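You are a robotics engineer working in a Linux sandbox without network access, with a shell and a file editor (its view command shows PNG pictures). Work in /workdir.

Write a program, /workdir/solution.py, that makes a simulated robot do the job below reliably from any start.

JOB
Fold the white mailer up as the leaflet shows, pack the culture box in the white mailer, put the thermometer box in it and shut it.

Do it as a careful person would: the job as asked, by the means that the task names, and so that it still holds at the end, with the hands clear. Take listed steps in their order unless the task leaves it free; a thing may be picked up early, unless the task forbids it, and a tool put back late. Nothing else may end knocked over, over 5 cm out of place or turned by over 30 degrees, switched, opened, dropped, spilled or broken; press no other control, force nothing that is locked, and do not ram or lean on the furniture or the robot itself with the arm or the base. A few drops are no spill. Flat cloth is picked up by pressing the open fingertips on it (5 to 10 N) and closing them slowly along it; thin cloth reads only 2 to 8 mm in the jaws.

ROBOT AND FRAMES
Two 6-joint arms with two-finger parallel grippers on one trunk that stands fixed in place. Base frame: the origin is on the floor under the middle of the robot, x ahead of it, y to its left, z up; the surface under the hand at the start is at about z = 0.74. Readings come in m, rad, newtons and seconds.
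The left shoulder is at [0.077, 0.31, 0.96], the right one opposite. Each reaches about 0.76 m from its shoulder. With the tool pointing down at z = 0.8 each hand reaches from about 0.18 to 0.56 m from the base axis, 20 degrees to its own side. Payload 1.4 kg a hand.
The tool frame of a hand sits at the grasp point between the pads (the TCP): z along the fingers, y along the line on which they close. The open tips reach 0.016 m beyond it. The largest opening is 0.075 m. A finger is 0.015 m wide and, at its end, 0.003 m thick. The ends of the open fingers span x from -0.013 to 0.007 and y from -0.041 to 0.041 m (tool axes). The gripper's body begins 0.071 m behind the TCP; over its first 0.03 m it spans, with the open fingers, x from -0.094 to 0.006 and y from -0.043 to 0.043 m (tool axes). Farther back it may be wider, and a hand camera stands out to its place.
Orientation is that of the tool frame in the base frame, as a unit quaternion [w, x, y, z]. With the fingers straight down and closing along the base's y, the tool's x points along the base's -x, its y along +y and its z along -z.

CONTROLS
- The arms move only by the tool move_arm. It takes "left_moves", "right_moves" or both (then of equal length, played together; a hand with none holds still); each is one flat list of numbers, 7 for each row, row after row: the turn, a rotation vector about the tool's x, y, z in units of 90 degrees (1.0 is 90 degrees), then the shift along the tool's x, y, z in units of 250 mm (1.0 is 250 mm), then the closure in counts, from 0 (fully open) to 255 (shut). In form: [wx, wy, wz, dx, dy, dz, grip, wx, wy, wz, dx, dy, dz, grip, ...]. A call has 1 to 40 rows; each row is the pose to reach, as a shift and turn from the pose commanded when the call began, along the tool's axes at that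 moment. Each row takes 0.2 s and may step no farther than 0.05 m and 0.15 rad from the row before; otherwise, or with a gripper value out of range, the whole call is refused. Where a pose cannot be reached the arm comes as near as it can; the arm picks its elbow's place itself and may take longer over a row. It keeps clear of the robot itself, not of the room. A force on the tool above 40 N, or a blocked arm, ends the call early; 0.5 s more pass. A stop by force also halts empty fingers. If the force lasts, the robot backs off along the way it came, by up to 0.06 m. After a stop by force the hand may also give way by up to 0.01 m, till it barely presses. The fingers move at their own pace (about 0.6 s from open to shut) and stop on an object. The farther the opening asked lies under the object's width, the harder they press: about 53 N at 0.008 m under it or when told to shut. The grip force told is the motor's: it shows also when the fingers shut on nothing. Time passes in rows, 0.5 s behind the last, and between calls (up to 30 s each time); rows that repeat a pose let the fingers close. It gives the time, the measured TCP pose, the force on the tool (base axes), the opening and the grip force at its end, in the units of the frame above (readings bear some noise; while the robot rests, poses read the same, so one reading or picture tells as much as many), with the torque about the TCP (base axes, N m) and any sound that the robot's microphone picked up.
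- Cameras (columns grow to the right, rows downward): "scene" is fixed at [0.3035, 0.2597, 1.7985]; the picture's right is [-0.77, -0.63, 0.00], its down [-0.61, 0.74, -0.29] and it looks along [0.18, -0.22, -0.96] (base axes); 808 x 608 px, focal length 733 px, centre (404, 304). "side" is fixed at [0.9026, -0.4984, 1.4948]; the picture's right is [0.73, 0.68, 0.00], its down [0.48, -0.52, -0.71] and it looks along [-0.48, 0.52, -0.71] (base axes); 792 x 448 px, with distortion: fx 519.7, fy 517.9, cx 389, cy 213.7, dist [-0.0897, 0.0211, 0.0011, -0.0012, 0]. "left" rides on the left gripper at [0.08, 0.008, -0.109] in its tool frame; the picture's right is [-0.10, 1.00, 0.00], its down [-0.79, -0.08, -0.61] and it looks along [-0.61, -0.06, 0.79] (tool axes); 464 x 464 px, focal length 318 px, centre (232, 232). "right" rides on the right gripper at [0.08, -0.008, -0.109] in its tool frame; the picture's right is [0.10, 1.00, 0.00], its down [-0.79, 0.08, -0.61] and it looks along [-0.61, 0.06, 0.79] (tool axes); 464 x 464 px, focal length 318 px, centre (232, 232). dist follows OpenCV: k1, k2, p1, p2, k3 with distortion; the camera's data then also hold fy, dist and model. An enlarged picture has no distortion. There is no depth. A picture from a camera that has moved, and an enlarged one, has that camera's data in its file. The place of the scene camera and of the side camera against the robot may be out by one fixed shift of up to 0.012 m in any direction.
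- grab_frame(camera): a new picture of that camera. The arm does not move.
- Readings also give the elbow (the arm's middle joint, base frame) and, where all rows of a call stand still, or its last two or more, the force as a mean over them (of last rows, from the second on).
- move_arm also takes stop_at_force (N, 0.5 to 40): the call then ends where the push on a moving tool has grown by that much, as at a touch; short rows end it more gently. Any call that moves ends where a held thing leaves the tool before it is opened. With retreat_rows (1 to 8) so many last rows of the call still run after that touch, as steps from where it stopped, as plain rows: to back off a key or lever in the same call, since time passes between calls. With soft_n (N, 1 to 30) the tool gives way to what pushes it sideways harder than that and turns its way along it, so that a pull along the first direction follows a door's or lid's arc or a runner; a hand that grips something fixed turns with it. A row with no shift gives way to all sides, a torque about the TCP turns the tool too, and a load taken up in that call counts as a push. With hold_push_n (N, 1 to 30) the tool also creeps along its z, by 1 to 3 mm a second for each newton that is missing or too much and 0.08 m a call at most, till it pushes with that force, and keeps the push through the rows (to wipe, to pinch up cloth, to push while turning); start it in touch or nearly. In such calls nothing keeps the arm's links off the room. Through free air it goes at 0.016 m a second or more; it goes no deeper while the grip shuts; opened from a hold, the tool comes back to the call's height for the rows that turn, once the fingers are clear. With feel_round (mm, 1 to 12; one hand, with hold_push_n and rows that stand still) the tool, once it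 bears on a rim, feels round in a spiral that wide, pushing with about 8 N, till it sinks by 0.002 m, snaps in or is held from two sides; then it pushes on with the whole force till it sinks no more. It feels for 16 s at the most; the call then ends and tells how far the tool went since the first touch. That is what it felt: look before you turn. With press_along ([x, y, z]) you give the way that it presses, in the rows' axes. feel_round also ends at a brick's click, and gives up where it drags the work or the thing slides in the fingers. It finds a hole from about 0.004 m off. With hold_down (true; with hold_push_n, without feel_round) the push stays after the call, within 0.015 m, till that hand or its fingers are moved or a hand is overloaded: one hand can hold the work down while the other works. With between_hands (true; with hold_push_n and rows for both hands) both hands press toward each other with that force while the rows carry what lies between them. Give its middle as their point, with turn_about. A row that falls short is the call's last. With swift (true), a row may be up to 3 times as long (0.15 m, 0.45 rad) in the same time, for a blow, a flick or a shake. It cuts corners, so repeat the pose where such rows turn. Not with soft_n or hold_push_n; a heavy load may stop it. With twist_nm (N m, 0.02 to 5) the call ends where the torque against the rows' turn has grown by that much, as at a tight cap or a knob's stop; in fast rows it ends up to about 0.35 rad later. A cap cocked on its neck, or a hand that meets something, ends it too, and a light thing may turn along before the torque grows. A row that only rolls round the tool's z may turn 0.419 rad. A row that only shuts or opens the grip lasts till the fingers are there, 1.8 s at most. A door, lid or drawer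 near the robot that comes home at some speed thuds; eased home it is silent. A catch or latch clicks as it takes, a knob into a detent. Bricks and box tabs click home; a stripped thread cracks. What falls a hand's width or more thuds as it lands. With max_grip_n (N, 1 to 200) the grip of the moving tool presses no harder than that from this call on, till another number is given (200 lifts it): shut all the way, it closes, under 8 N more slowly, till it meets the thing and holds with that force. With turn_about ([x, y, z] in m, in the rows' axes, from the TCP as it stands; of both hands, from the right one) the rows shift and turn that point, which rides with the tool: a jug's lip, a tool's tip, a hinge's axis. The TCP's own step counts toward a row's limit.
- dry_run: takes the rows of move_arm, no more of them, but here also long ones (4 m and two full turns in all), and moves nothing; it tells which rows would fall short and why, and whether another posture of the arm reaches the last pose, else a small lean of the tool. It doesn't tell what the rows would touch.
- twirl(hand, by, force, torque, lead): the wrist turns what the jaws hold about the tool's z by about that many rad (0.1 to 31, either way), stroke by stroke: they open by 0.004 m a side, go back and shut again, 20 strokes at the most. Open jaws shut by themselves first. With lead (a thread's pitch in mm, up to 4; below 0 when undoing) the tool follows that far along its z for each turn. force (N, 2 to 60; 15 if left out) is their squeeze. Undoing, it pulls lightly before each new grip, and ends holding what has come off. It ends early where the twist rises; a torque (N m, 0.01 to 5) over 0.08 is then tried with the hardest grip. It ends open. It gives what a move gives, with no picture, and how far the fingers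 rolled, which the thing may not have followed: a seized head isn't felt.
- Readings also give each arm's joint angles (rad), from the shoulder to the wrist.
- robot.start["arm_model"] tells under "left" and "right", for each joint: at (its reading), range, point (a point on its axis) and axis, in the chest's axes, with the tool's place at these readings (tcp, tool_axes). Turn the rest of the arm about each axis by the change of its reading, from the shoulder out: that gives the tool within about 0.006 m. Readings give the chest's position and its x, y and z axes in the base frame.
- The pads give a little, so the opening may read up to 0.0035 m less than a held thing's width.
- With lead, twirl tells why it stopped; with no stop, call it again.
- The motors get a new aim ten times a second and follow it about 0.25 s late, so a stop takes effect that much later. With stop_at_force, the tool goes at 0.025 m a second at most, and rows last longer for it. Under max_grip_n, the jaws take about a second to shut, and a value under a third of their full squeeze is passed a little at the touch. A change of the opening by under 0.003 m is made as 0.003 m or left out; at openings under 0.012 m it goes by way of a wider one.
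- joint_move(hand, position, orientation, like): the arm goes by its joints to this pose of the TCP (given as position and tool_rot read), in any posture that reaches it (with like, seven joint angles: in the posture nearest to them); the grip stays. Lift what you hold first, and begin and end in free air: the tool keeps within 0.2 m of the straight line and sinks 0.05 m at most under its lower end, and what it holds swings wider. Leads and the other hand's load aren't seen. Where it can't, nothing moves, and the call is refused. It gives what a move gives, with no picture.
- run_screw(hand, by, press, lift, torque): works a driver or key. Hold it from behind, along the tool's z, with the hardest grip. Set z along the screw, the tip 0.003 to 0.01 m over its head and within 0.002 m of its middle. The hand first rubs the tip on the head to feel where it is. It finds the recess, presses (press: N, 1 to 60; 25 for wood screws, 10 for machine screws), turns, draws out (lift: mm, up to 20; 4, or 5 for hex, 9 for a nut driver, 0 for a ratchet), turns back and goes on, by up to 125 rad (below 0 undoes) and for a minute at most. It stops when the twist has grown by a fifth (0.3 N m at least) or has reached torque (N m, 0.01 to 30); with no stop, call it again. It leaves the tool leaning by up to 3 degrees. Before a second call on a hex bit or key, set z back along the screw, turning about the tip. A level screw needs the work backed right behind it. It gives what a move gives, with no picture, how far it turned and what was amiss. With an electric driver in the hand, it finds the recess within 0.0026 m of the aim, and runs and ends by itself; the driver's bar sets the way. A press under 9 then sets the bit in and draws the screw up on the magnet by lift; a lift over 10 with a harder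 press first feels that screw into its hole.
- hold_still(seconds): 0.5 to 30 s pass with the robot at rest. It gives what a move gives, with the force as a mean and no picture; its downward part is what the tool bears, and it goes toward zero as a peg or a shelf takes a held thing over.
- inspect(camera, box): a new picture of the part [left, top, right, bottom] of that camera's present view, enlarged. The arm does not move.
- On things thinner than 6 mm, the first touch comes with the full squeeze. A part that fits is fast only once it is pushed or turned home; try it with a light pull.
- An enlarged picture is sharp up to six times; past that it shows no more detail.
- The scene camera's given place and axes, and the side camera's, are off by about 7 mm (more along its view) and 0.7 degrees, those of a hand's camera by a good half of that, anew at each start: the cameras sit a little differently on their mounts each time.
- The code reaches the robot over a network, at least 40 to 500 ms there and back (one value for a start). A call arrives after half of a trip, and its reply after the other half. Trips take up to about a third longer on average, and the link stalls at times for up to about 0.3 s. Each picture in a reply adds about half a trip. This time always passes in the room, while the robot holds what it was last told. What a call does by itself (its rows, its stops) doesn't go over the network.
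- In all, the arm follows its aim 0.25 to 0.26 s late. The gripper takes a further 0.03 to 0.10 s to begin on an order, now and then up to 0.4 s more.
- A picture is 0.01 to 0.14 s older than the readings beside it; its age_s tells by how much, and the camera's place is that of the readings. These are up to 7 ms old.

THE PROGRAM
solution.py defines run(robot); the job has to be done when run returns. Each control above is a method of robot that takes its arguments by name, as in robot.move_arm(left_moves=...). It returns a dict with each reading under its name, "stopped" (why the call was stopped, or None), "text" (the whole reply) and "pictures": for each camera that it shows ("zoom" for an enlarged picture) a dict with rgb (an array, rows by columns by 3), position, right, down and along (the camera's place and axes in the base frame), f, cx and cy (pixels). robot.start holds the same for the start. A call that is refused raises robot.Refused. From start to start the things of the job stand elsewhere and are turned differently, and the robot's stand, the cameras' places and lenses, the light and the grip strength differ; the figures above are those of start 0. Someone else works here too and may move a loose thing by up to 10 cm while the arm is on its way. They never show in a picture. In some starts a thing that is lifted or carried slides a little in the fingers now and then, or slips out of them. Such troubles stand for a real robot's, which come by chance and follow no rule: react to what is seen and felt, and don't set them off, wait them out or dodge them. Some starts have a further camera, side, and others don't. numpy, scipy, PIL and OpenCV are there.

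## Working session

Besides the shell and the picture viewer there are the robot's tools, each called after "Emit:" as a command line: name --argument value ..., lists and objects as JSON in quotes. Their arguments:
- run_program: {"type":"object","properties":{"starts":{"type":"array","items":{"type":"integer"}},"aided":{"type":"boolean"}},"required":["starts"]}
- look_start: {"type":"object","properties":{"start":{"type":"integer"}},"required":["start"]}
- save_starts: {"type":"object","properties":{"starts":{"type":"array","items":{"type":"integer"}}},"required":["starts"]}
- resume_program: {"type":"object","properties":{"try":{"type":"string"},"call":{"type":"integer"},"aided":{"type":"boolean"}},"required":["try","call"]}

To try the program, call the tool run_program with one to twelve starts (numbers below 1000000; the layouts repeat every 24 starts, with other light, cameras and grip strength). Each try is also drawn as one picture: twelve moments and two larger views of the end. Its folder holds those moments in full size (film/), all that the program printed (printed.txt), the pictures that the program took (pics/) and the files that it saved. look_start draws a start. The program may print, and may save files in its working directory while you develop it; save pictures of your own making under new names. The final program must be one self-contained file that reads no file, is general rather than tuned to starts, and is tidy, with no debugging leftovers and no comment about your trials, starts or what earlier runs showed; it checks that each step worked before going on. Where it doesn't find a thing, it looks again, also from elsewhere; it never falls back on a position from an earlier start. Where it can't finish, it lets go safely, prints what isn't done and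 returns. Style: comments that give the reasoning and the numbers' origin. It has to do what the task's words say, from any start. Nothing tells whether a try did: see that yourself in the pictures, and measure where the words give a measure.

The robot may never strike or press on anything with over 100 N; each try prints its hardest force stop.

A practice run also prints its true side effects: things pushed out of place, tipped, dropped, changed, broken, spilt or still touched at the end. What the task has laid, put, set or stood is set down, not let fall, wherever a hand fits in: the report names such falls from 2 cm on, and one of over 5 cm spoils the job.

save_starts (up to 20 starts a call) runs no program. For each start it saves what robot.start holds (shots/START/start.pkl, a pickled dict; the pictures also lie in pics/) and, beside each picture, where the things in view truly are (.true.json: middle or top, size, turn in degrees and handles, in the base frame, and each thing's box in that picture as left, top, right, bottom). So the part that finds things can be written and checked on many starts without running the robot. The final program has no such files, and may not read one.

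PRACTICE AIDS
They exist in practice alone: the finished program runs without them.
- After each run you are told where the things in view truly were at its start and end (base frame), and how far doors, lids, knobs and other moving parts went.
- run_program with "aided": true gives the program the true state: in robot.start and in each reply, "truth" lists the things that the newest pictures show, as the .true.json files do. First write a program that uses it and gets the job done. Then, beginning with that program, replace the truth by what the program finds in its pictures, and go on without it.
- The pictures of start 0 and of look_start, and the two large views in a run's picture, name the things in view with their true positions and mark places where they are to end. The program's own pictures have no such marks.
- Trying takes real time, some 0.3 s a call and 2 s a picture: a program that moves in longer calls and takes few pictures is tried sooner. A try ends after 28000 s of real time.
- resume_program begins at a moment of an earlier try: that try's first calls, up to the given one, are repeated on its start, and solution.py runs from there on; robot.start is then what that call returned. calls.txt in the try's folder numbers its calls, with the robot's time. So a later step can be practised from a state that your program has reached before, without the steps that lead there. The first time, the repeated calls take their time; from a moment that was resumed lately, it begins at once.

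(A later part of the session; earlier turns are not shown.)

```bash
cd /workdir && cat src/e_survey.py src/f_moves.py
```

```text
from d_rig import *


def aimed(hand, point, pitch=0.0, lean=0.0, roll=0.0):
    """Tool pose with the fingertips at point: straight down and facing away from the
    shoulder, then pitched outwards, leant sideways and rolled (degrees, mirrored for the right)."""
    s = SIDE[hand]
    yaw = np.arctan2(point[1] - 0.3 * s, point[0] - 0.06)
    a, b, c = np.radians([pitch, lean, roll])
    r = turn(EZ, yaw) @ turn(EY, -a) @ turn(EX, s * b) @ turn(EZ, s * c) @ R_DOWN
    return pose(r, np.asarray(point, float) - TIP_Z * r[:, 2])


def lowest(t, opening=0.075):
    return min(apply(t, p)[:, 2].min() for p in hand_parts(opening))


def parked(hand):
    return Aim(aimed(hand, [0.2, 0.55 * SIDE[hand], 0.95]), OPEN)


class Survey(Rig):
    """Finds the blank and uses it as the target on which arms and cameras are calibrated."""

    # (pitch, lean, roll) in degrees and height of the tips: spread over the postures of the job
    VIEWS = [(0, 0, 0, 0.22), (-10, 20, 60, 0.12), (25, 35, 100, 0.08), (45, 0, 50, 0.07), (10, -35, 20, 0.07),
             (35, -30, -40, 0.08), (0, -10, -100, 0.07), (30, 25, -80, 0.08), (-10, 30, -20, 0.06), (15, 0, 10, 0.05)]

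    def __init__(self, robot):
        super().__init__(robot)
        self.scene = Picture(robot.start["pictures"]["scene"])
        self.base = pose(None, [0.45, 0, TABLE])
        self.white = {}

    def scene_picture(self, pts=None, margin=15):
        """A picture of the scene camera, enlarged round these points."""
        if pts is None:
            pic = Picture(self.robot.grab_frame(camera="scene")["pictures"]["scene"])
        else:
            uv = self.scene.project(pts)
            h, w = self.scene.hidden.shape
            low = np.clip(uv.min(0) - margin, 0, [w - 40, h - 40])
            high = np.clip(uv.max(0) + margin, low + 40, [w, h])
            pic = Picture(self.robot.inspect(camera="scene", box=[int(v) for v in (*low, *high)])["pictures"]["zoom"])
        pic.pose = self.scene.pose
        for hand in HANDS:
            pic.hide(self.body(hand), int(0.006 * pic.f))
        return pic

    def flight(self, hand, target):
        """A long way through free air that stays 0.05 m over the table, or as high as its ends."""
        floor = min(TABLE + 0.05, lowest(self.arms[hand].goal.t), lowest(target.t))
        return [aim.shifted(EZ * max(0.0, floor - lowest(aim.t))) for aim in self.swing(hand, target)]

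    def park(self, *hands):
        self.follow(**{hand: self.flight(hand, parked(hand)) for hand in hands})

    def view_of_blank(self, hand, pitch, lean, roll, height):
        """The reachable pose of this posture whose picture would fix the camera best."""
        arm, best = self.arms[hand], (-np.inf, None)
        for x in np.arange(0.24, 0.5, 0.04):
            for y in np.arange(-0.15, 0.26, 0.05):
                t = aimed(hand, [x, y * SIDE[hand], TABLE + height], pitch, lean, roll)
                if arm.motor_angles(t)[1] < 0.12 or apply(t, hand_parts(0)[-1])[:, 0].min() < 0.16:
                    continue
                t[2, 3] += max(0.0, TABLE + 0.05 - lowest(t))
                p = apply(inv(t @ arm.mount) @ self.base, RIM)
                uv = p[:, :2] / p[:, 2:]
                seen = (p[:, 2] > 0) & (np.abs(uv).max(1) < 0.68) & (uv[:, 1] < 0.6 * np.abs(uv[:, 0]) - 0.1)
                if seen.sum() > 30:
                    score = np.log(np.sum(1 / p[seen, 2] ** 2)) + np.linalg.slogdet(np.cov(uv[seen].T))[1]
                    best = max(best, (score, t), key=lambda c: c[0])
        return best[1]

    def measure_camera(self, pic):
        """Place a hand camera on the blank; a poor fit is begun again from other headings."""
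        told = pic.pose
        seeds = sorted(((a, b) for a in range(-2, 3) for b in range(-2, 3)), key=lambda s: np.hypot(*s))
        for a, b in seeds:
            pic.pose = told @ twist([0.09 * a, 0.09 * b, 0, 0, 0, 0])
            information, share = place_camera(pic, self.base)
            if share > 0.85:
                return information
        return None

    def calibrate(self, hand, told):
        """Look at the blank from several postures; returns whether they agree on the arm's errors."""
        arm = self.arms[hand]
        arm.errors, arm.mount, views, shots = arm.MEAN.copy(), told, [], []
        self.resume(hand)
        for k, posture in enumerate(self.VIEWS):
            t = self.view_of_blank(hand, *posture)
            if t is None:
                continue
            self.follow(4, **{hand: self.flight(hand, Aim(t, OPEN * (1 - k % 2)))})
            self.learn_friction(hand)
            pic = self.hand_picture(hand)
            shots.append((pic, arm.opening))
            information = self.measure_camera(pic)
            if information is not None:
                views.append((arm.q, arm.heading, pic.pose, information))
                self.white.setdefault(hand, board_colour(pic, self.base))
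                if len(views) in (1, 3):
                    arm.calibrate(told, fit_mount(shots, told), views)
                    self.resume(hand)
        misfit = arm.calibrate(told, fit_mount(shots, told), views)
        self.resume(hand)
        self.park(hand)
        self.trace_calibration(hand, views, misfit)
        return len(views) >= 5 and misfit < 3

    def overview(self, hand, x=0.28, y=0.33):
        """A picture of the table from above and some 0.3 m ahead; y counts towards the hand's own side."""
        self.follow(4, **{hand: self.flight(hand, Aim(aimed(hand, [x, y * SIDE[hand], TABLE + 0.24], 9), OPEN))})
        return self.hand_picture(hand)

    def find_blank(self):
        """Find the flat blank anywhere on the table."""
        for hand in (None, *HANDS):
            pic = self.overview(hand, y=0.1) if hand else self.scene_picture()
            base = place_blank(pic, find_mailer(pic, self.base, {}, 180))[0]
            if hand:
                self.park(hand)
            pic = self.scene_picture(apply(base, RIM))
            base, share = place_blank(pic, base, (40, 20, 12, 6, 3, 3))
            if share > 0.6:
                self.base = base
                return pic
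        raise Trouble("the blank is not to be seen")

    def survey(self):
        for hand in HANDS:
            self.take_over(hand)
        self.park(*HANDS)
        # The blank is known to lie flat on the table, which sets the scene camera's tilt and height right.
        pic = self.find_blank()
        place_camera(pic, self.base, (4, 3, 3))
        self.scene.pose = pic.pose
        self.white["scene"] = board_colour(pic, self.base)
        for hand in HANDS:
            told = self.arms[hand].mount
            for attempt in (1, 2, 3):
                before, agreed = self.base, self.calibrate(hand, told)
                self.find_blank()
                if agreed and np.abs(apply(self.base, RIM) - apply(before, RIM)).max() < 0.002:
                    break
                need(attempt < 3, "the %s arm cannot be calibrated on the blank" % hand)
from e_survey import *


# ------------------------------------------------------ moves at the mailer
# Places are given in mm in the mailer's frame and for its right half (x > 0), which
# the right hand serves; with side = -1 they are mirrored for the left hand.
HAND_AT = {1: "right", -1: "left"}
SIDE_OF = {"right": 1, "left": -1}
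PRESS = (0, 0, -20)
# How far a crease may be off its expected angle (rad): unbroken or latched, and once worked on.
FIRM, LOOSE = 0.01, 0.1


def attitude(side, lean, bearing, roll):
    """Tool axes in the mailer's frame, from degrees. The hand leans towards its own side
    (bearing 0) or the front (90); its camera faces the front (roll 0) or the middle (90)."""
    lean, bearing, roll = np.radians([lean, bearing, roll])
    axis = [np.sin(bearing), side * np.cos(bearing), 0]
    return turn(axis, lean) @ turn(EZ, -side * roll) @ frame(-EZ, -EY)


def of(panel, side):
    """The name of a panel on one side."""
    return panel if panel in PANELS else (panel, side)


class Mover(Survey):
    """Keeps track of the mailer's place and creases, and moves the hands in its frame."""

    def __init__(self, robot):
        super().__init__(robot)
        self.angles = dict.fromkeys(CREASES, 0.0)
        self.give = dict.fromkeys(CREASES, FIRM)

    def degrees(self, crease, side=1):
        return np.degrees(self.angles[of(crease, side)])

    def expect(self, crease, side, degrees, give=LOOSE):
        self.angles[of(crease, side)], self.give[of(crease, side)] = np.radians(degrees), give

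    def pictures(self):
        """The mailer as the scene camera and both hands see it."""
        corners = np.concatenate(panel_corners(self.base, self.angles))
        return [self.scene_picture(corners, 25)] + [self.hand_picture(hand) for hand in HANDS]

    def look(self, *searches, guesses=()):
        """Measure the mailer anew, with both hands clear of it. Each search is (crease, least,
        most degrees) for a crease that has been worked on, and each guess gives the degrees of
        several creases that might have come to rest so; the rest is followed up from where it was."""
        for hand, arm in self.arms.items():
            if arm.jolted:
                self.take_over(hand)
        for crease in [search[0] for search in searches] + [crease for guess in guesses for crease in guess]:
            self.give[crease] = LOOSE
        # A wall that is up but not yet latched sags whenever it is jogged.
        sags = [(wall, self.degrees(wall) - 27, min(96, self.degrees(wall) + 12)) for wall in ("back", "front")
                if self.give[wall] == LOOSE and self.degrees(wall) > 40 and wall not in [s[0] for s in searches]]

        def fitted():
            pics = self.pictures()
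            starts = [self.angles] + [{**self.angles, **{c: np.radians(v) for c, v in g.items()}} for g in guesses]
            best = max((fit_shape(pics, self.base, start, self.give, (20, 12, 6, 3, 3)) for start in starts),
                       key=lambda fit: fit.score)
            for search in sags + list(searches):
                best = best.searched(self.give, *search)
            return best

        shape = fitted()
        if shape.share() < 0.65:
            self.base = find_mailer(self.scene_picture(), self.base, self.angles, 45)
            shape = max(shape, fitted(), key=lambda fit: fit.share())
        self.base = shape.base
        need(shape.share() > 0.45, "the mailer does not look as it should")
        self.angles.update({crease: a for crease, a in shape.angles.items() if self.give[crease] == LOOSE})
        return shape

    def at(self, side, point, posture, gap=0, finger=0, push=(0, 0, 0)):
        """An aim with a fingertip at point. finger 0 is the middle between the tips, 1 the
        finger that is nearer the mailer's middle at roll 0, and -1 the other."""
        mirror = np.array([side, 1, 1])
        r = attitude(side, *posture) if np.ndim(posture) == 1 else posture
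        y = side * finger * 0.522 * gap / 1000
        tip = mirror * np.asarray(point, float) / 1000
        return Aim(self.base @ pose(r, tip - r @ [0, y, TIP_Z]), gap / 1000, self.base[:3, :3] @ (mirror * push), y)

    def tip_at(self, hand):
        """Where the fingertip that a hand works with is, in the mailer's frame (m)."""
        return apply(inv(self.base), self.arms[hand].tip())

    def arc(self, side, panel, creases, keys, finger=0):
        """Aims that keep a fingertip behind a panel while creases fold.

        Each key is (angle, place, posture, opening, push), with place and push as they would be
        in the flat blank; a push of one number is square to the panel.
        """
        keys = np.array([np.hstack([*key[1:4], key[4] * (1 if np.ndim(key[4]) else EZ), key[0]]) for key in keys], float)
        mirror, aims = np.array([side, 1, 1]), []
        for a, b in zip(keys, keys[1:]):
            n = int(np.abs(b - a)[10:].sum() / 8) + 1
            for k in (a + (b - a) * i / n for i in range(bool(aims), n + 1)):
                angles = {**self.angles, **{of(crease, side): np.radians(v) for crease, v in zip(creases, k[10:])}}
                t = panel_poses(np.eye(4), angles)[of(panel, side)]
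                aims.append(self.at(side, 1000 * mirror * apply(t, mirror * k[:3] / 1000), k[3:6], k[6], finger,
                                    mirror * (t[:3, :3] @ (mirror * k[7:10]))))
                aims[-1].angles, aims[-1].axes = angles, self.base[:3, :3] @ t[:3, :3]
        return aims

    def sweep(self, side, aims, most=6, backer=None):
        """Push along an arc. The arm gives 5 mm for each newton, so after every few aims the
        push is corrected, by most newtons at most, for what the fingertip lags behind; while
        it lags by over 5 mm, the arc waits for it. A backer is a hand that holds the work and
        has to push back as hard."""
        hand, extra = HAND_AT[side], np.zeros(3)
        arm = self.arms[hand]
        holding = self.arms[backer].goal if backer else None
        for k in list(range(0, len(aims), 2)) + [len(aims) - 1]:
            part = aims[k:k + 2]
            axes = part[-1].axes
            for _ in range(3):
                paths = {hand: through(arm.goal, [aim.pushing(aim.push + aim.axes @ extra) for aim in part])}
                if backer:
                    paths[backer] = [holding.pushing(holding.push - aim.push * [0.8, 0.8, 0]) for aim in paths[hand]]
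                self.follow(**paths)
                self.trace(hand, axes)
                spent = np.linalg.norm(extra) > 0.95 * most
                extra += 0.6 * axes.T @ arm.shortfall()
                extra *= min(1, most / (np.linalg.norm(extra) + 1e-9))
                lag = axes[:, 2] @ arm.miss()
                if lag < 0.005 or spent:
                    break
                part = part[-1:]
            need(lag < 0.028, "the %s hand is held up" % hand)

    def ready(self, side):
        """Where a hand waits: beside the mailer, clear of all its flaps."""
        return self.at(side, (240, -45, 170), (45, 10, -10), 75)

    def travel(self, side, *aims):
        """Through free air by way of these aims."""
        hand, path = HAND_AT[side], []
        for aim in aims:
            path += self.swing(hand, aim, path[-1] if path else None)
        self.follow(0, **{hand: path})

    def backed(self, aim, by):
        """An aim drawn back along its fingers."""
        return aim.shifted(-by / 1000 * aim.t[:3, 2])

    def hold(self, side, point, posture, height=80):
        """Press a flat panel to the table."""
        hand, aim = HAND_AT[side], self.at(side, point, posture)
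        self.travel(side, self.aside(side, self.backed(aim, height)), self.backed(aim, height))
        self.go(hand, self.backed(aim, 12), step=0.02, rest=0)
        self.go(hand, aim, aim.pushing(PRESS), step=0.007)
        # A call is stopped at 40 N; short of that, the harder the better.
        self.go(hand, aim.pushing(PRESS - np.clip(32 - self.reply[hand + "_force"][2], -8, 15) * EZ))

    def leave(self, side, height=80):
        """Draw a hand back along its fingers and take it aside."""
        hand = HAND_AT[side]
        aim = self.arms[hand].goal.pushing(0)
        self.go(hand, aim, self.backed(aim, height), step=0.02, rest=0)
        self.travel(side, self.aside(side, self.arms[hand].goal), self.ready(side))

    def aside(self, side, aim):
        """An aim moved up and out of the mailer, where the hand can turn without meeting the lid."""
        x, y, z = 1000 * apply(inv(self.base), aim.tip())
        aim = aim.shifted(self.base[:3, :3] @ [side * max(0, 150 - side * x), 0, max(0, 110 - z)] / 1000)
        while self.margin(side, aim) < min(0.08, self.margin(side, self.ready(side)) - 0.01):
            aim = aim.towards(self.ready(side), 0.15)
        return aim

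    def margin(self, side, aim):
        return self.arms[HAND_AT[side]].motor_angles(aim.t)[1]

    def crack(self, side, point, outward, span, lean, roll, to=40):
        """Break a crease of the flat blank with one hand.

        Nothing fits under flat board. So one fingertip presses at point, just inside the
        crease, and the other closes on the flap's edge. The hand then rolls about the first
        tip, and the second pad lifts the edge by friction.
        """
        hand = HAND_AT[side]
        arm = self.arms[hand]
        outward = np.array([side * outward[0], outward[1], 0])
        upright = attitude(side, lean, 90 * abs(outward[0]), roll)
        finger = -side * np.sign(upright[:, 1] @ outward)

        def pinch(degrees, gap, squeeze=0, push=(0, 0, -22)):
            rolled = turn(np.cross(outward, EZ), np.radians(degrees)) @ upright
            aim = self.at(side, (*point, 3), rolled, gap, finger, push)
            aim.gap -= squeeze / 1000
            return aim

        # Rolled by -3.5 degrees, the outer tip is down on the table, 3 mm under the inner one.
        start = pinch(-3.5, 75).pushing(0)
        self.travel(side, start.shifted(0.07 * EZ))
        self.arrive(hand, start.shifted(0.01 * EZ), step=0.02)
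        self.go(hand, start, pinch(-3.5, 75, push=(0, 0, -8)), step=0.005)
        # The edge takes about 2.5 N to lift and the inner tip slips at 11 N (friction is 0.5).
        arm.grip_limit = 9
        gap = span / 1.044 - 1.5
        self.go(hand, pinch(-3.5, gap, push=(0, 0, -8)), rest=3)
        self.go(hand, pinch(-3.5, gap), pinch(-3.5, gap, 12), rest=2)
        gap = 1000 * arm.opening
        # The edge comes 3 mm nearer to the inner tip as it rises.
        self.go(hand, pinch(-3.5, gap, 12), pinch(3, gap, 12), step=0.002, rest=0)
        self.go(hand, pinch(to, gap - 3, 12), step=0.008)
        self.rep(hand, "rolled")
        arm.grip_limit = 200
        self.go(hand, pinch(to, 75), pinch(to, 75).pushing(0), pinch(to / 2, 75).shifted(0.04 * EZ),
                start.shifted(0.08 * EZ), step=0.016, rest=0)
        self.travel(side, self.ready(side))
```

```bash
cd /workdir && cat src/g_fold.py src/h_lid.py
```

```text
from f_moves import *


def onward(keys, rest):
    """The keys of an arc that still lie ahead of a crease at rest (degrees)."""
    return [key for key in keys if key[0] > rest + 4]


# A side flap's three creases (outer wall, wall top, inner wall) in the states that it comes to rest in.
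SIDE_CREASES = ("outer", "top", "inner")
CRACKED, SPRUNG, STANDING, LATCHED = (0, 0, 13), (50, 42, 66), (88, 70, 108), (90, 80, 99)


class Folder(Mover):
    """Steps 2 to 5 of the leaflet. A crease springs back to a good half of the angle that it
    was folded to, so whatever is to stand upright is folded over to about 160 degrees."""

    def on_front(self, side, gap=0):
        """Fingers astride the front wall: low, or higher up once the wrist would meet the folded tuck."""
        x, z, lean = (58, 46, 43) if self.degrees("tuck") > 30 else (48, 22, 33)
        return self.at(side, (x, -61.5 - gap / 15, z), (lean, 0, -90), gap)

    def hold_front(self, side):
        hand = HAND_AT[side]
        self.travel(side, self.backed(self.on_front(side, 36), 75))
        self.arrive(hand, self.on_front(side, 36), step=0.016)
        self.go(hand, self.on_front(side), rest=2)
        need(0.0005 < self.arms[hand].opening < 0.012 or self.fake, "the %s hand has missed the front wall" % hand)
        # The light mailer has gone along to where the fingers met.
        self.base = self.base @ pose(None, (self.tip_at(hand)[1] + FRONT_Y) * EY)
        self.go(hand, self.on_front(side).pushing(PRESS))
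        self.rep(hand, "holding")
        self.expect("front", side, 90, self.give["front"])

    def leave_front(self, side):
        self.go(HAND_AT[side], self.arms[HAND_AT[side]].goal.pushing(0), self.on_front(side, 24))
        self.leave(side, 75)

    def raise_front(self):
        if self.degrees("front") < 10:
            self.crack(1, (70, -51), (0, -1), 73.7, 18, -90, 42)
            self.expect("front", 1, 20)
            self.look(("front", 0, 45))
            need(self.degrees("front") >= 10, "the front wall's crease has not broken")
        self.hold(-1, (35, 30, 3), (35, -5, 0))
        rest = self.degrees("front")
        low, high = (26, 40, -90), (24, 35, -90)
        keys = [(rest, (55, -135, -17), low, 75, 0), (rest + 2, (55, -115, -11), low, 75, (0, 2, 0.5))] + onward(
            [(35, (55, -107, -14), low, 75, (0, 2, 2)), (55, (55, -106, -7), low, 75, (0, 1, 3.5)),
             (75, (55, -112, -1), low, 75, 4.5), (100, (55, -113, -2), high, 75, 5), (130, (55, -113, -2), high, 75, 5),
             (145, (55, -113, -1), high, 75, 9), (162, (55, -114, -1), high, 75, 20)], rest)
        aims = self.arc(1, "front", ["front"], keys, 1)
        self.travel(1, aims[0].shifted(0.05 * EZ))
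        self.go("right", aims[0])
        self.sweep(1, aims)
        keys = [keys[-1], (140, (55, -113, -1), high, 75, 3), (90, (55, -113, -4), high, 75, 0),
                (75, (55, -150, -8), high, 75, 0)]
        self.go("right", *self.arc(1, "front", ["front"], keys, 1), step=0.02, rest=0)
        self.expect("front", 1, 86)
        self.leave(1, 20)
        self.leave(-1)

    def raise_back(self):
        """The back wall has no free edge, so it is lifted by the lid, and the lid by a wing."""
        if self.degrees("wing") < 10 and self.degrees("back") < 20:
            self.crack(1, (79, 197), (1, 0), 67.5, 39, 0, 38)
            self.expect("wing", 1, 20)
            self.look((("wing", 1), 0, 45))
            need(self.degrees("wing") >= 10, "the wing's crease has not broken")
        keys = [(0, (172, 196, 5), (57, 15, 0), 0, 0), (2, (132, 196, 0), (57, 15, 0), 0, 0),
                (13, (118, 192, -12), (66, 15, 0), 0, 1), (35, (90, 185, -14), (76, 15, 15), 0, 1.2),
                (55, (82, 170, -9), (78, 3, 35), 0, 1.6), (70, (80, 160, -6), (72, -7, 55), 0, 2),
                (82, (76, 156, -5), (69, -10, 58), 0, 2.2)]
        slack = (36, (88, 183, -14), (76, 13, 18), 0, 0)
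        if self.degrees("back") < 33:
            # The hand that holds the floor down is in the lid's way beyond 82 degrees ...
            self.hold(-1, (40, -18, 3), (20, 0, -90))
            aims = self.arc(1, "back", ["back"], keys)
            self.travel(1, aims[0].shifted(0.06 * EZ))
            self.go("right", aims[0])
            self.expect("back", 1, 45)
            self.sweep(1, aims, 3)
            self.go("right", *self.arc(1, "back", ["back"], keys[:3:-1] + [slack]), step=0.02)
            self.go("left", self.arms["left"].goal.pushing(0), self.at(-1, (85, -18, 60), (20, 0, -90)), step=0.02, rest=0)
        else:
            slack = (min(slack[0], self.degrees("back") - 4),) + slack[1:]
            aim = self.arc(1, "back", ["back"], [slack, slack])[0]
            self.travel(1, self.backed(aim, 90))
            self.go("right", aim)
        # ... so it moves out to the side flap for the rest of the way.
        self.hold(-1, (196, -10, 3), (25, 20, 60), 50)
        keys = [slack] + keys[4:] + [(110, (72, 146, -5), (52, -28, 60), 0, 2.8), (135, (70, 118, -3), (36, -30, 60), 0, 4.5),
                                     (145, (70, 114, -3), (32, -30, 60), 0, 9), (162, (70, 114, -2), (28, -30, 60), 0, 20)]
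        self.sweep(1, self.arc(1, "back", ["back"], keys), 3)
        keys = [keys[-1], keys[-3][:4] + (2,), keys[-4][:4] + (1,), (95, (76, 150, -6), (62, -15, 60), 0, 0),
                (86, (110, 150, -10), (60, -3, 50), 0, 0), (82, (180, 150, -14), (50, 15, 30), 0, 0)]
        self.go("right", *self.arc(1, "back", ["back"], keys), step=0.02, rest=0)
        self.expect("back", 1, 82)
        self.leave(1, 30)
        self.leave(-1)

    def fold_ear(self, side, ear):
        way = 1 if ear == "back ear" else -1
        postures = {-1: [(25, 45, -80), (38, 22, -84), (45, 14, -86), (46, 8, -86), (45, 2, -88), (41, -5, -94)],
                    1: [(58, 0, -4), (60, -2, -8), (60, 8, -10), (60, 29, -7), (43, 62, -32), (51, 65, -30)]}[way]
        keys = [(a, (x, 84 * way, -6), posture, 0, push) for a, x, posture, push in zip(
            (min(self.degrees(ear, side), 0) - 12, 10, 50, 90, 130, 161), (152, 146, 145, 145, 145, 145), postures,
            (0, 0.8, 1.3, 1.6, 1.7, 2))]
        aims = self.arc(side, ear, [ear], keys)
        self.travel(side, self.backed(aims[0], 35).shifted(0.025 * EZ))
        self.go(HAND_AT[side], aims[0])
        self.sweep(side, aims, 2)
        back = [keys[-1], keys[-2][:4] + (0.7,), keys[-3][:4] + (0,), (60,) + keys[2][1:4] + (0,)]
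        self.go(HAND_AT[side], *self.arc(side, ear, [ear], back), step=0.02, rest=0)
        self.expect(ear, side, 85)
        self.leave(side, 50)

    def loose_ears(self, side):
        return [ear for ear in ("front ear", "back ear") if self.degrees(ear, side) < 66]

    def fold_ears(self, side):
        self.hold_front(-side)
        for ear in self.loose_ears(side):
            self.fold_ear(side, ear)
        self.leave_front(-side)

    def right_back(self):
        """Stand the back wall up again: leaning out, it lifts its ears into the side flaps' way."""
        rest, place = self.degrees("back"), (130, 188, -6)
        self.hold_front(1)
        keys = [(rest - 7, place, (70, 15, 10), 0, 0), (rest, place, (69, 10, 10), 0, 0.2), (97, place, (66, 0, 10), 0, 0.8)]
        aims = self.arc(-1, "wing", ["back"], keys)
        start = self.backed(aims[0], 50)
        self.travel(-1, start)
        self.go("left", aims[0])
        self.sweep(-1, aims, 1.5)
        self.go("left", aims[1].pushing(0), start, step=0.016, rest=0)
        self.expect("back", 1, 85)
        self.travel(-1, self.aside(-1, start), self.ready(-1))
        self.leave_front(1)

    def expect_side(self, side, state, give=LOOSE):
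        for crease, degrees in zip(SIDE_CREASES, state):
            self.expect(crease, side, degrees, give)

    def latched(self, side):
        return self.give["outer", side] == FIRM and self.degrees("outer", side) > 45

    def look_at_side(self, side):
        states = [] if self.latched(side) else [CRACKED, SPRUNG, STANDING]
        self.look(guesses=[{(crease, side): v for crease, v in zip(SIDE_CREASES, state)} for state in states])

    def fold_side(self, side):
        """Lift a side flap, fold it over the ears, and pinch it till both tabs click into their slots."""
        hand = HAND_AT[side]
        arm = self.arms[hand]
        if self.degrees("outer", side) < 25 and self.degrees("inner", side) < 6:
            self.crack(side, (167, -5), (1, 0), 68, 24, 0, 33)
            self.expect("inner", side, CRACKED[2])
            self.look((("inner", side), 0, 40))
            need(self.degrees("inner", side) >= 6, "the side flap's crease has not broken")
        self.hold_front(-side)
        self.clicks = 0
        low, near, far = (54, 16, 0), (192, -18, -1), (215, -18, -1)
        over = ((88, 92, 38), far, (28, 62, 0), 56, 2.2)
        if self.degrees("outer", side) < 25:
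            entry = self.at(side, (255, -15, 7), low)
            self.travel(side, entry.shifted(0.06 * EZ))
            self.go(hand, entry, self.at(side, (226, -15, 6), low), step=0.008)
            # The first crease to yield takes all the bend; pushed near the inner crease, that is the top one.
            keys = [((0, 0, 14), (219, -16, -6), low, 0, 0.3), ((15, 10, 30), far, (52, 19, 0), 0, 1),
                    ((50, 8, 26), (205, -18, -1), (47, 23, 0), 0, 1.2), ((86, 8, 25), near, (42, 28, 0), 0, 2),
                    ((90, 18, 32), near, (40, 30, 0), 20, (1, 0, 4.5)), ((90, 45, 33), near, (36, 37, 0), 48, (1, 0, 4.5)),
                    ((88, 88, 33), near, (29, 52, 0), 48, (0.5, 0, 4)), over]
            self.sweep(side, self.arc(side, "inner", SIDE_CREASES, keys, 1), 2)
        else:
            # Half folded already: the open fingers come down on it and gather it in.
            around = self.at(side, (118, -18, 50), (28, 70, 0), 75)
            self.travel(side, self.backed(around, 60))
            self.go(hand, around, self.arc(side, "inner", SIDE_CREASES, [over, over], 1)[0], step=0.006)
        self.expect_side(side, STANDING)
        arm.grip_limit = 25
        keys = [over, ((89, 92, 55), far, (27, 74, 0), 39, 1), ((89, 92, 70), far, (26, 90, 0), 24, 0)]
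        self.go(hand, *self.arc(side, "inner", SIDE_CREASES, keys, 1), step=0.008)
        # A hard pinch drags the tabs over the floor to their slots; a light one, slid down, lets them in.
        shut = self.at(side, (100, -18, 25), (26, 90, 0))
        arm.grip_limit = 200
        self.go(hand, shut.pushing(3 * EZ), rest=4)
        self.rep(hand, "pinched")
        arm.grip_limit = 10
        self.go(hand, shut, rest=3)
        for depth in (0.003, 0.007, 0.011):
            if self.clicks < 2:
                self.go(hand, shut.shifted(-depth * EZ).pushing(-13 * EZ), step=0.008)
        self.go(hand, shut.shifted(-0.005 * EZ), rest=0)
        arm.grip_limit = 200
        self.go(hand, Aim(shut.t, 0.03), rest=1)
        self.go(hand, arm.goal.shifted(0.06 * EZ), step=0.02, rest=0)
        if self.clicks < 2:
            aim = self.at(side, (98, -8, 67), (12, 30, -90))
            self.travel(side, self.backed(aim, 25))
            self.go(hand, self.backed(aim, 6), aim)
            for force in (7, 15, 25):
                if self.clicks < 2:
                    self.go(hand, aim.pushing(-force * EZ))
            self.go(hand, aim, self.backed(aim, 30), rest=0)
        if self.clicks >= 2:
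            self.expect_side(side, LATCHED, FIRM)
            for ear in ("front ear", "back ear"):
                self.expect(ear, side, 90, FIRM)
        self.travel(side, self.aside(side, arm.goal), self.ready(side))
        self.leave_front(-side)
from g_fold import *


class Closer(Folder):
    """Steps 6 and 7 of the leaflet."""

    def fold_tuck(self):
        """The left hand clamps lid and back wall at their crease; the right one bends the tuck."""
        posture = (73, 0, -90)
        around = self.at(-1, (77, 56, 101), posture, 44)
        self.travel(-1, self.backed(around, 90))
        self.arrive("left", around, step=0.016)
        self.go("left", self.at(-1, (77, 61.5, 101), posture), rest=3)
        need(0.0005 < self.arms["left"].opening < 0.012 or self.fake, "the left hand has missed the lid")
        self.base = self.base @ pose(None, (self.tip_at("left")[1] - FRONT_Y) * EY)
        self.expect("lid", 1, 0)
        rest = self.degrees("tuck")
        place, posture = (-12, 291, -4), (42, 0, -90)
        keys = [(rest - 22, place, (55, 6, -90), 0, 0), (rest, place, (55, 6, -90), 0, 1)] + onward(
            [(18, place, (54, 14, -90), 0, 5), (30, place, (52, 14, -90), 12, 5), (55, place, (46, 0, -90), 48, 5),
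             (90, (-12, 288, -2), posture, 58, 5), (122, (-12, 284, -1), posture, 50, 5)], rest)
        aims = self.arc(1, "tuck", ["tuck"], keys, 1)
        self.travel(1, aims[0].shifted(self.base[:3, :3] @ (0.14, 0, 0.01)))
        self.go("right", aims[0], step=0.02, rest=0)
        self.sweep(1, aims, 4, "left")
        keys = [keys[-1], keys[-2][:4] + (1.5,), (55, (-12, 288, -8), (46, 0, -90), 50, 0)]
        self.follow(0, right=through(self.arms["right"].goal, self.arc(1, "tuck", ["tuck"], keys, 1), 0.016),
                    left=[self.arms["left"].goal.pushing(0)])
        self.expect("tuck", 1, 66)
        self.leave(1, 20)
        self.go("left", around, rest=1)
        self.leave(-1, 90)

    def fold_wing(self, side):
        """One finger pushes a wing in; then the hand pinches it flat against the lid."""
        hand, posture = HAND_AT[side], (70, 0, -90)
        self.hold_front(-side)
        rest = self.degrees("wing", side)
        keys = [(rest - 22, (130, 164, -3), posture, 75, 0), (rest, (129, 164, -3), posture, 75, 1.5)] + onward(
            [(60, (127, 164, -2), posture, 75, 3.5), (100, (126, 164, -1), posture, 60, 4),
             (125, (123, 164, 0), posture, 34, 2), (150, (120, 164, 0), posture, 21, 0)], rest)
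        aims = self.arc(side, "wing", ["wing"], keys, 1)
        self.travel(side, self.backed(aims[0], 50))
        self.go(hand, aims[0])
        self.sweep(side, aims, 2)
        self.go(hand, self.at(side, (66, 58, 104), posture), rest=3)
        keys = [(172, (120, 164, 0), posture, 9, 0), (125, (123, 164, 0), posture, 40, 0),
                (95, (126, 164, -2), posture, 56, 0), (70, (126, 164, -12), posture, 62, 0)]
        self.go(hand, *self.arc(side, "wing", ["wing"], keys, 1), step=0.016, rest=0)
        self.expect("wing", side, 90)
        self.leave(side, 40)
        self.leave_front(-side)

    def over_corner(self, lid, along, tuck=None, down=0, bend=0, push=0, lift=0, tilt=0):
        """The right hand's rear fingertip on the lid, along mm from its hinge, and the front one
        on the tuck, down mm from its crease; without tuck, the fingers are open. push and bend
        are the two tips' forces, square to the board."""
        angles = {**self.angles, "lid": np.radians(lid), **({"tuck": np.radians(tuck)} if tuck else {})}
        poses = panel_poses(np.eye(4), angles)
        rear = 1000 * apply(poses["lid"], np.array([-5, 124.5 + along, -lift]) / 1000)
        span = turn(EX, np.radians(tilt)) @ (-78.3 * EY)
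        if tuck:
            span = 1000 * apply(poses["tuck"], np.array([-5, 244.1 + down, 0]) / 1000) - rear
        posture = turn(EX, np.arctan2(-span[2], -span[1])) @ attitude(1, 27, 0, -90)
        force = push * poses["lid"][:3, 2] + bend * poses["tuck"][:3, 2]
        aim = self.at(1, rear, posture, np.linalg.norm(span) / 1.044, -1, force)
        aim.angles, aim.axes = angles, self.base[:3, :3] @ poses["lid"][:3, :3]
        return aim

    def shut_lid(self):
        """The tuck clears the front wall only when bent past square, so the right hand pinches
        it round the lid's edge till it is inside. The left hand holds the mailer down."""
        brace = self.at(-1, (101, -3, 67), (29, 0, 35))
        self.travel(-1, self.backed(brace, 50))
        self.arrive("left", self.backed(brace, 8))
        self.go("left", brace, brace.pushing(self.base[:3, :3] @ (3.5, 0, -24)), step=0.008)
        lid, tuck = min(self.degrees("lid"), 40), self.degrees("tuck")
        start = self.over_corner(lid, 96, lift=10, tilt=min(0, 20 - lid) * 0.7)
        self.travel(1, self.backed(start, 70))
        self.go("right", start)
        self.sweep(1, [self.over_corner(a, 96, push=min(2.2, 0.12 * (a - lid)), tilt=min(0, 20 - a) * 0.7)
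                       for a in np.linspace(lid, 40, int((40 - lid) / 8) + 1)], 1.5)
        self.arms["right"].grip_limit = 14
        self.sweep(1, [self.over_corner(*key) for key in [
            (40, 94, tuck - 12, 38, 0, 1.5), (40, 92, tuck, 38, 0.5, 1), (40, 90, max(tuck, 82), 38, 2, 0.2),
            (41, 88, max(tuck, 95), 38, 3.2, 0.4), (42, 86, 106, 38, 4.2, 1), (46, 86, 114, 37, 5, 1.8),
            (53, 86, 114, 37, 5, 2.2), (59, 86, 114, 36, 5, 2.4), (64, 86, 113, 35, 5, 2.4), (69, 87, 110, 33, 4.8, 2.4)]], 3)
        self.peek("tuck in")
        self.arms["right"].grip_limit = 200
        self.expect("tuck", 1, 96)
        self.sweep(1, [self.over_corner(70, 90, 90, 22, 0, 2.5)] + [
            self.over_corner(a, along, push=push) for a, along, push in [(72, 94, 3), (78, 98, 3.5), (84, 100, 4), (90, 102, 5)]], 4)
        self.go("right", self.over_corner(90, 102, push=10))
        self.rep("right", "pressed")
        self.go("right", self.over_corner(90, 102), self.over_corner(90, 102, lift=25), step=0.006)
        self.expect("lid", 1, 90)
        self.expect("tuck", 1, 90)
        self.leave(1, 40)
        self.leave(-1, 40)
```

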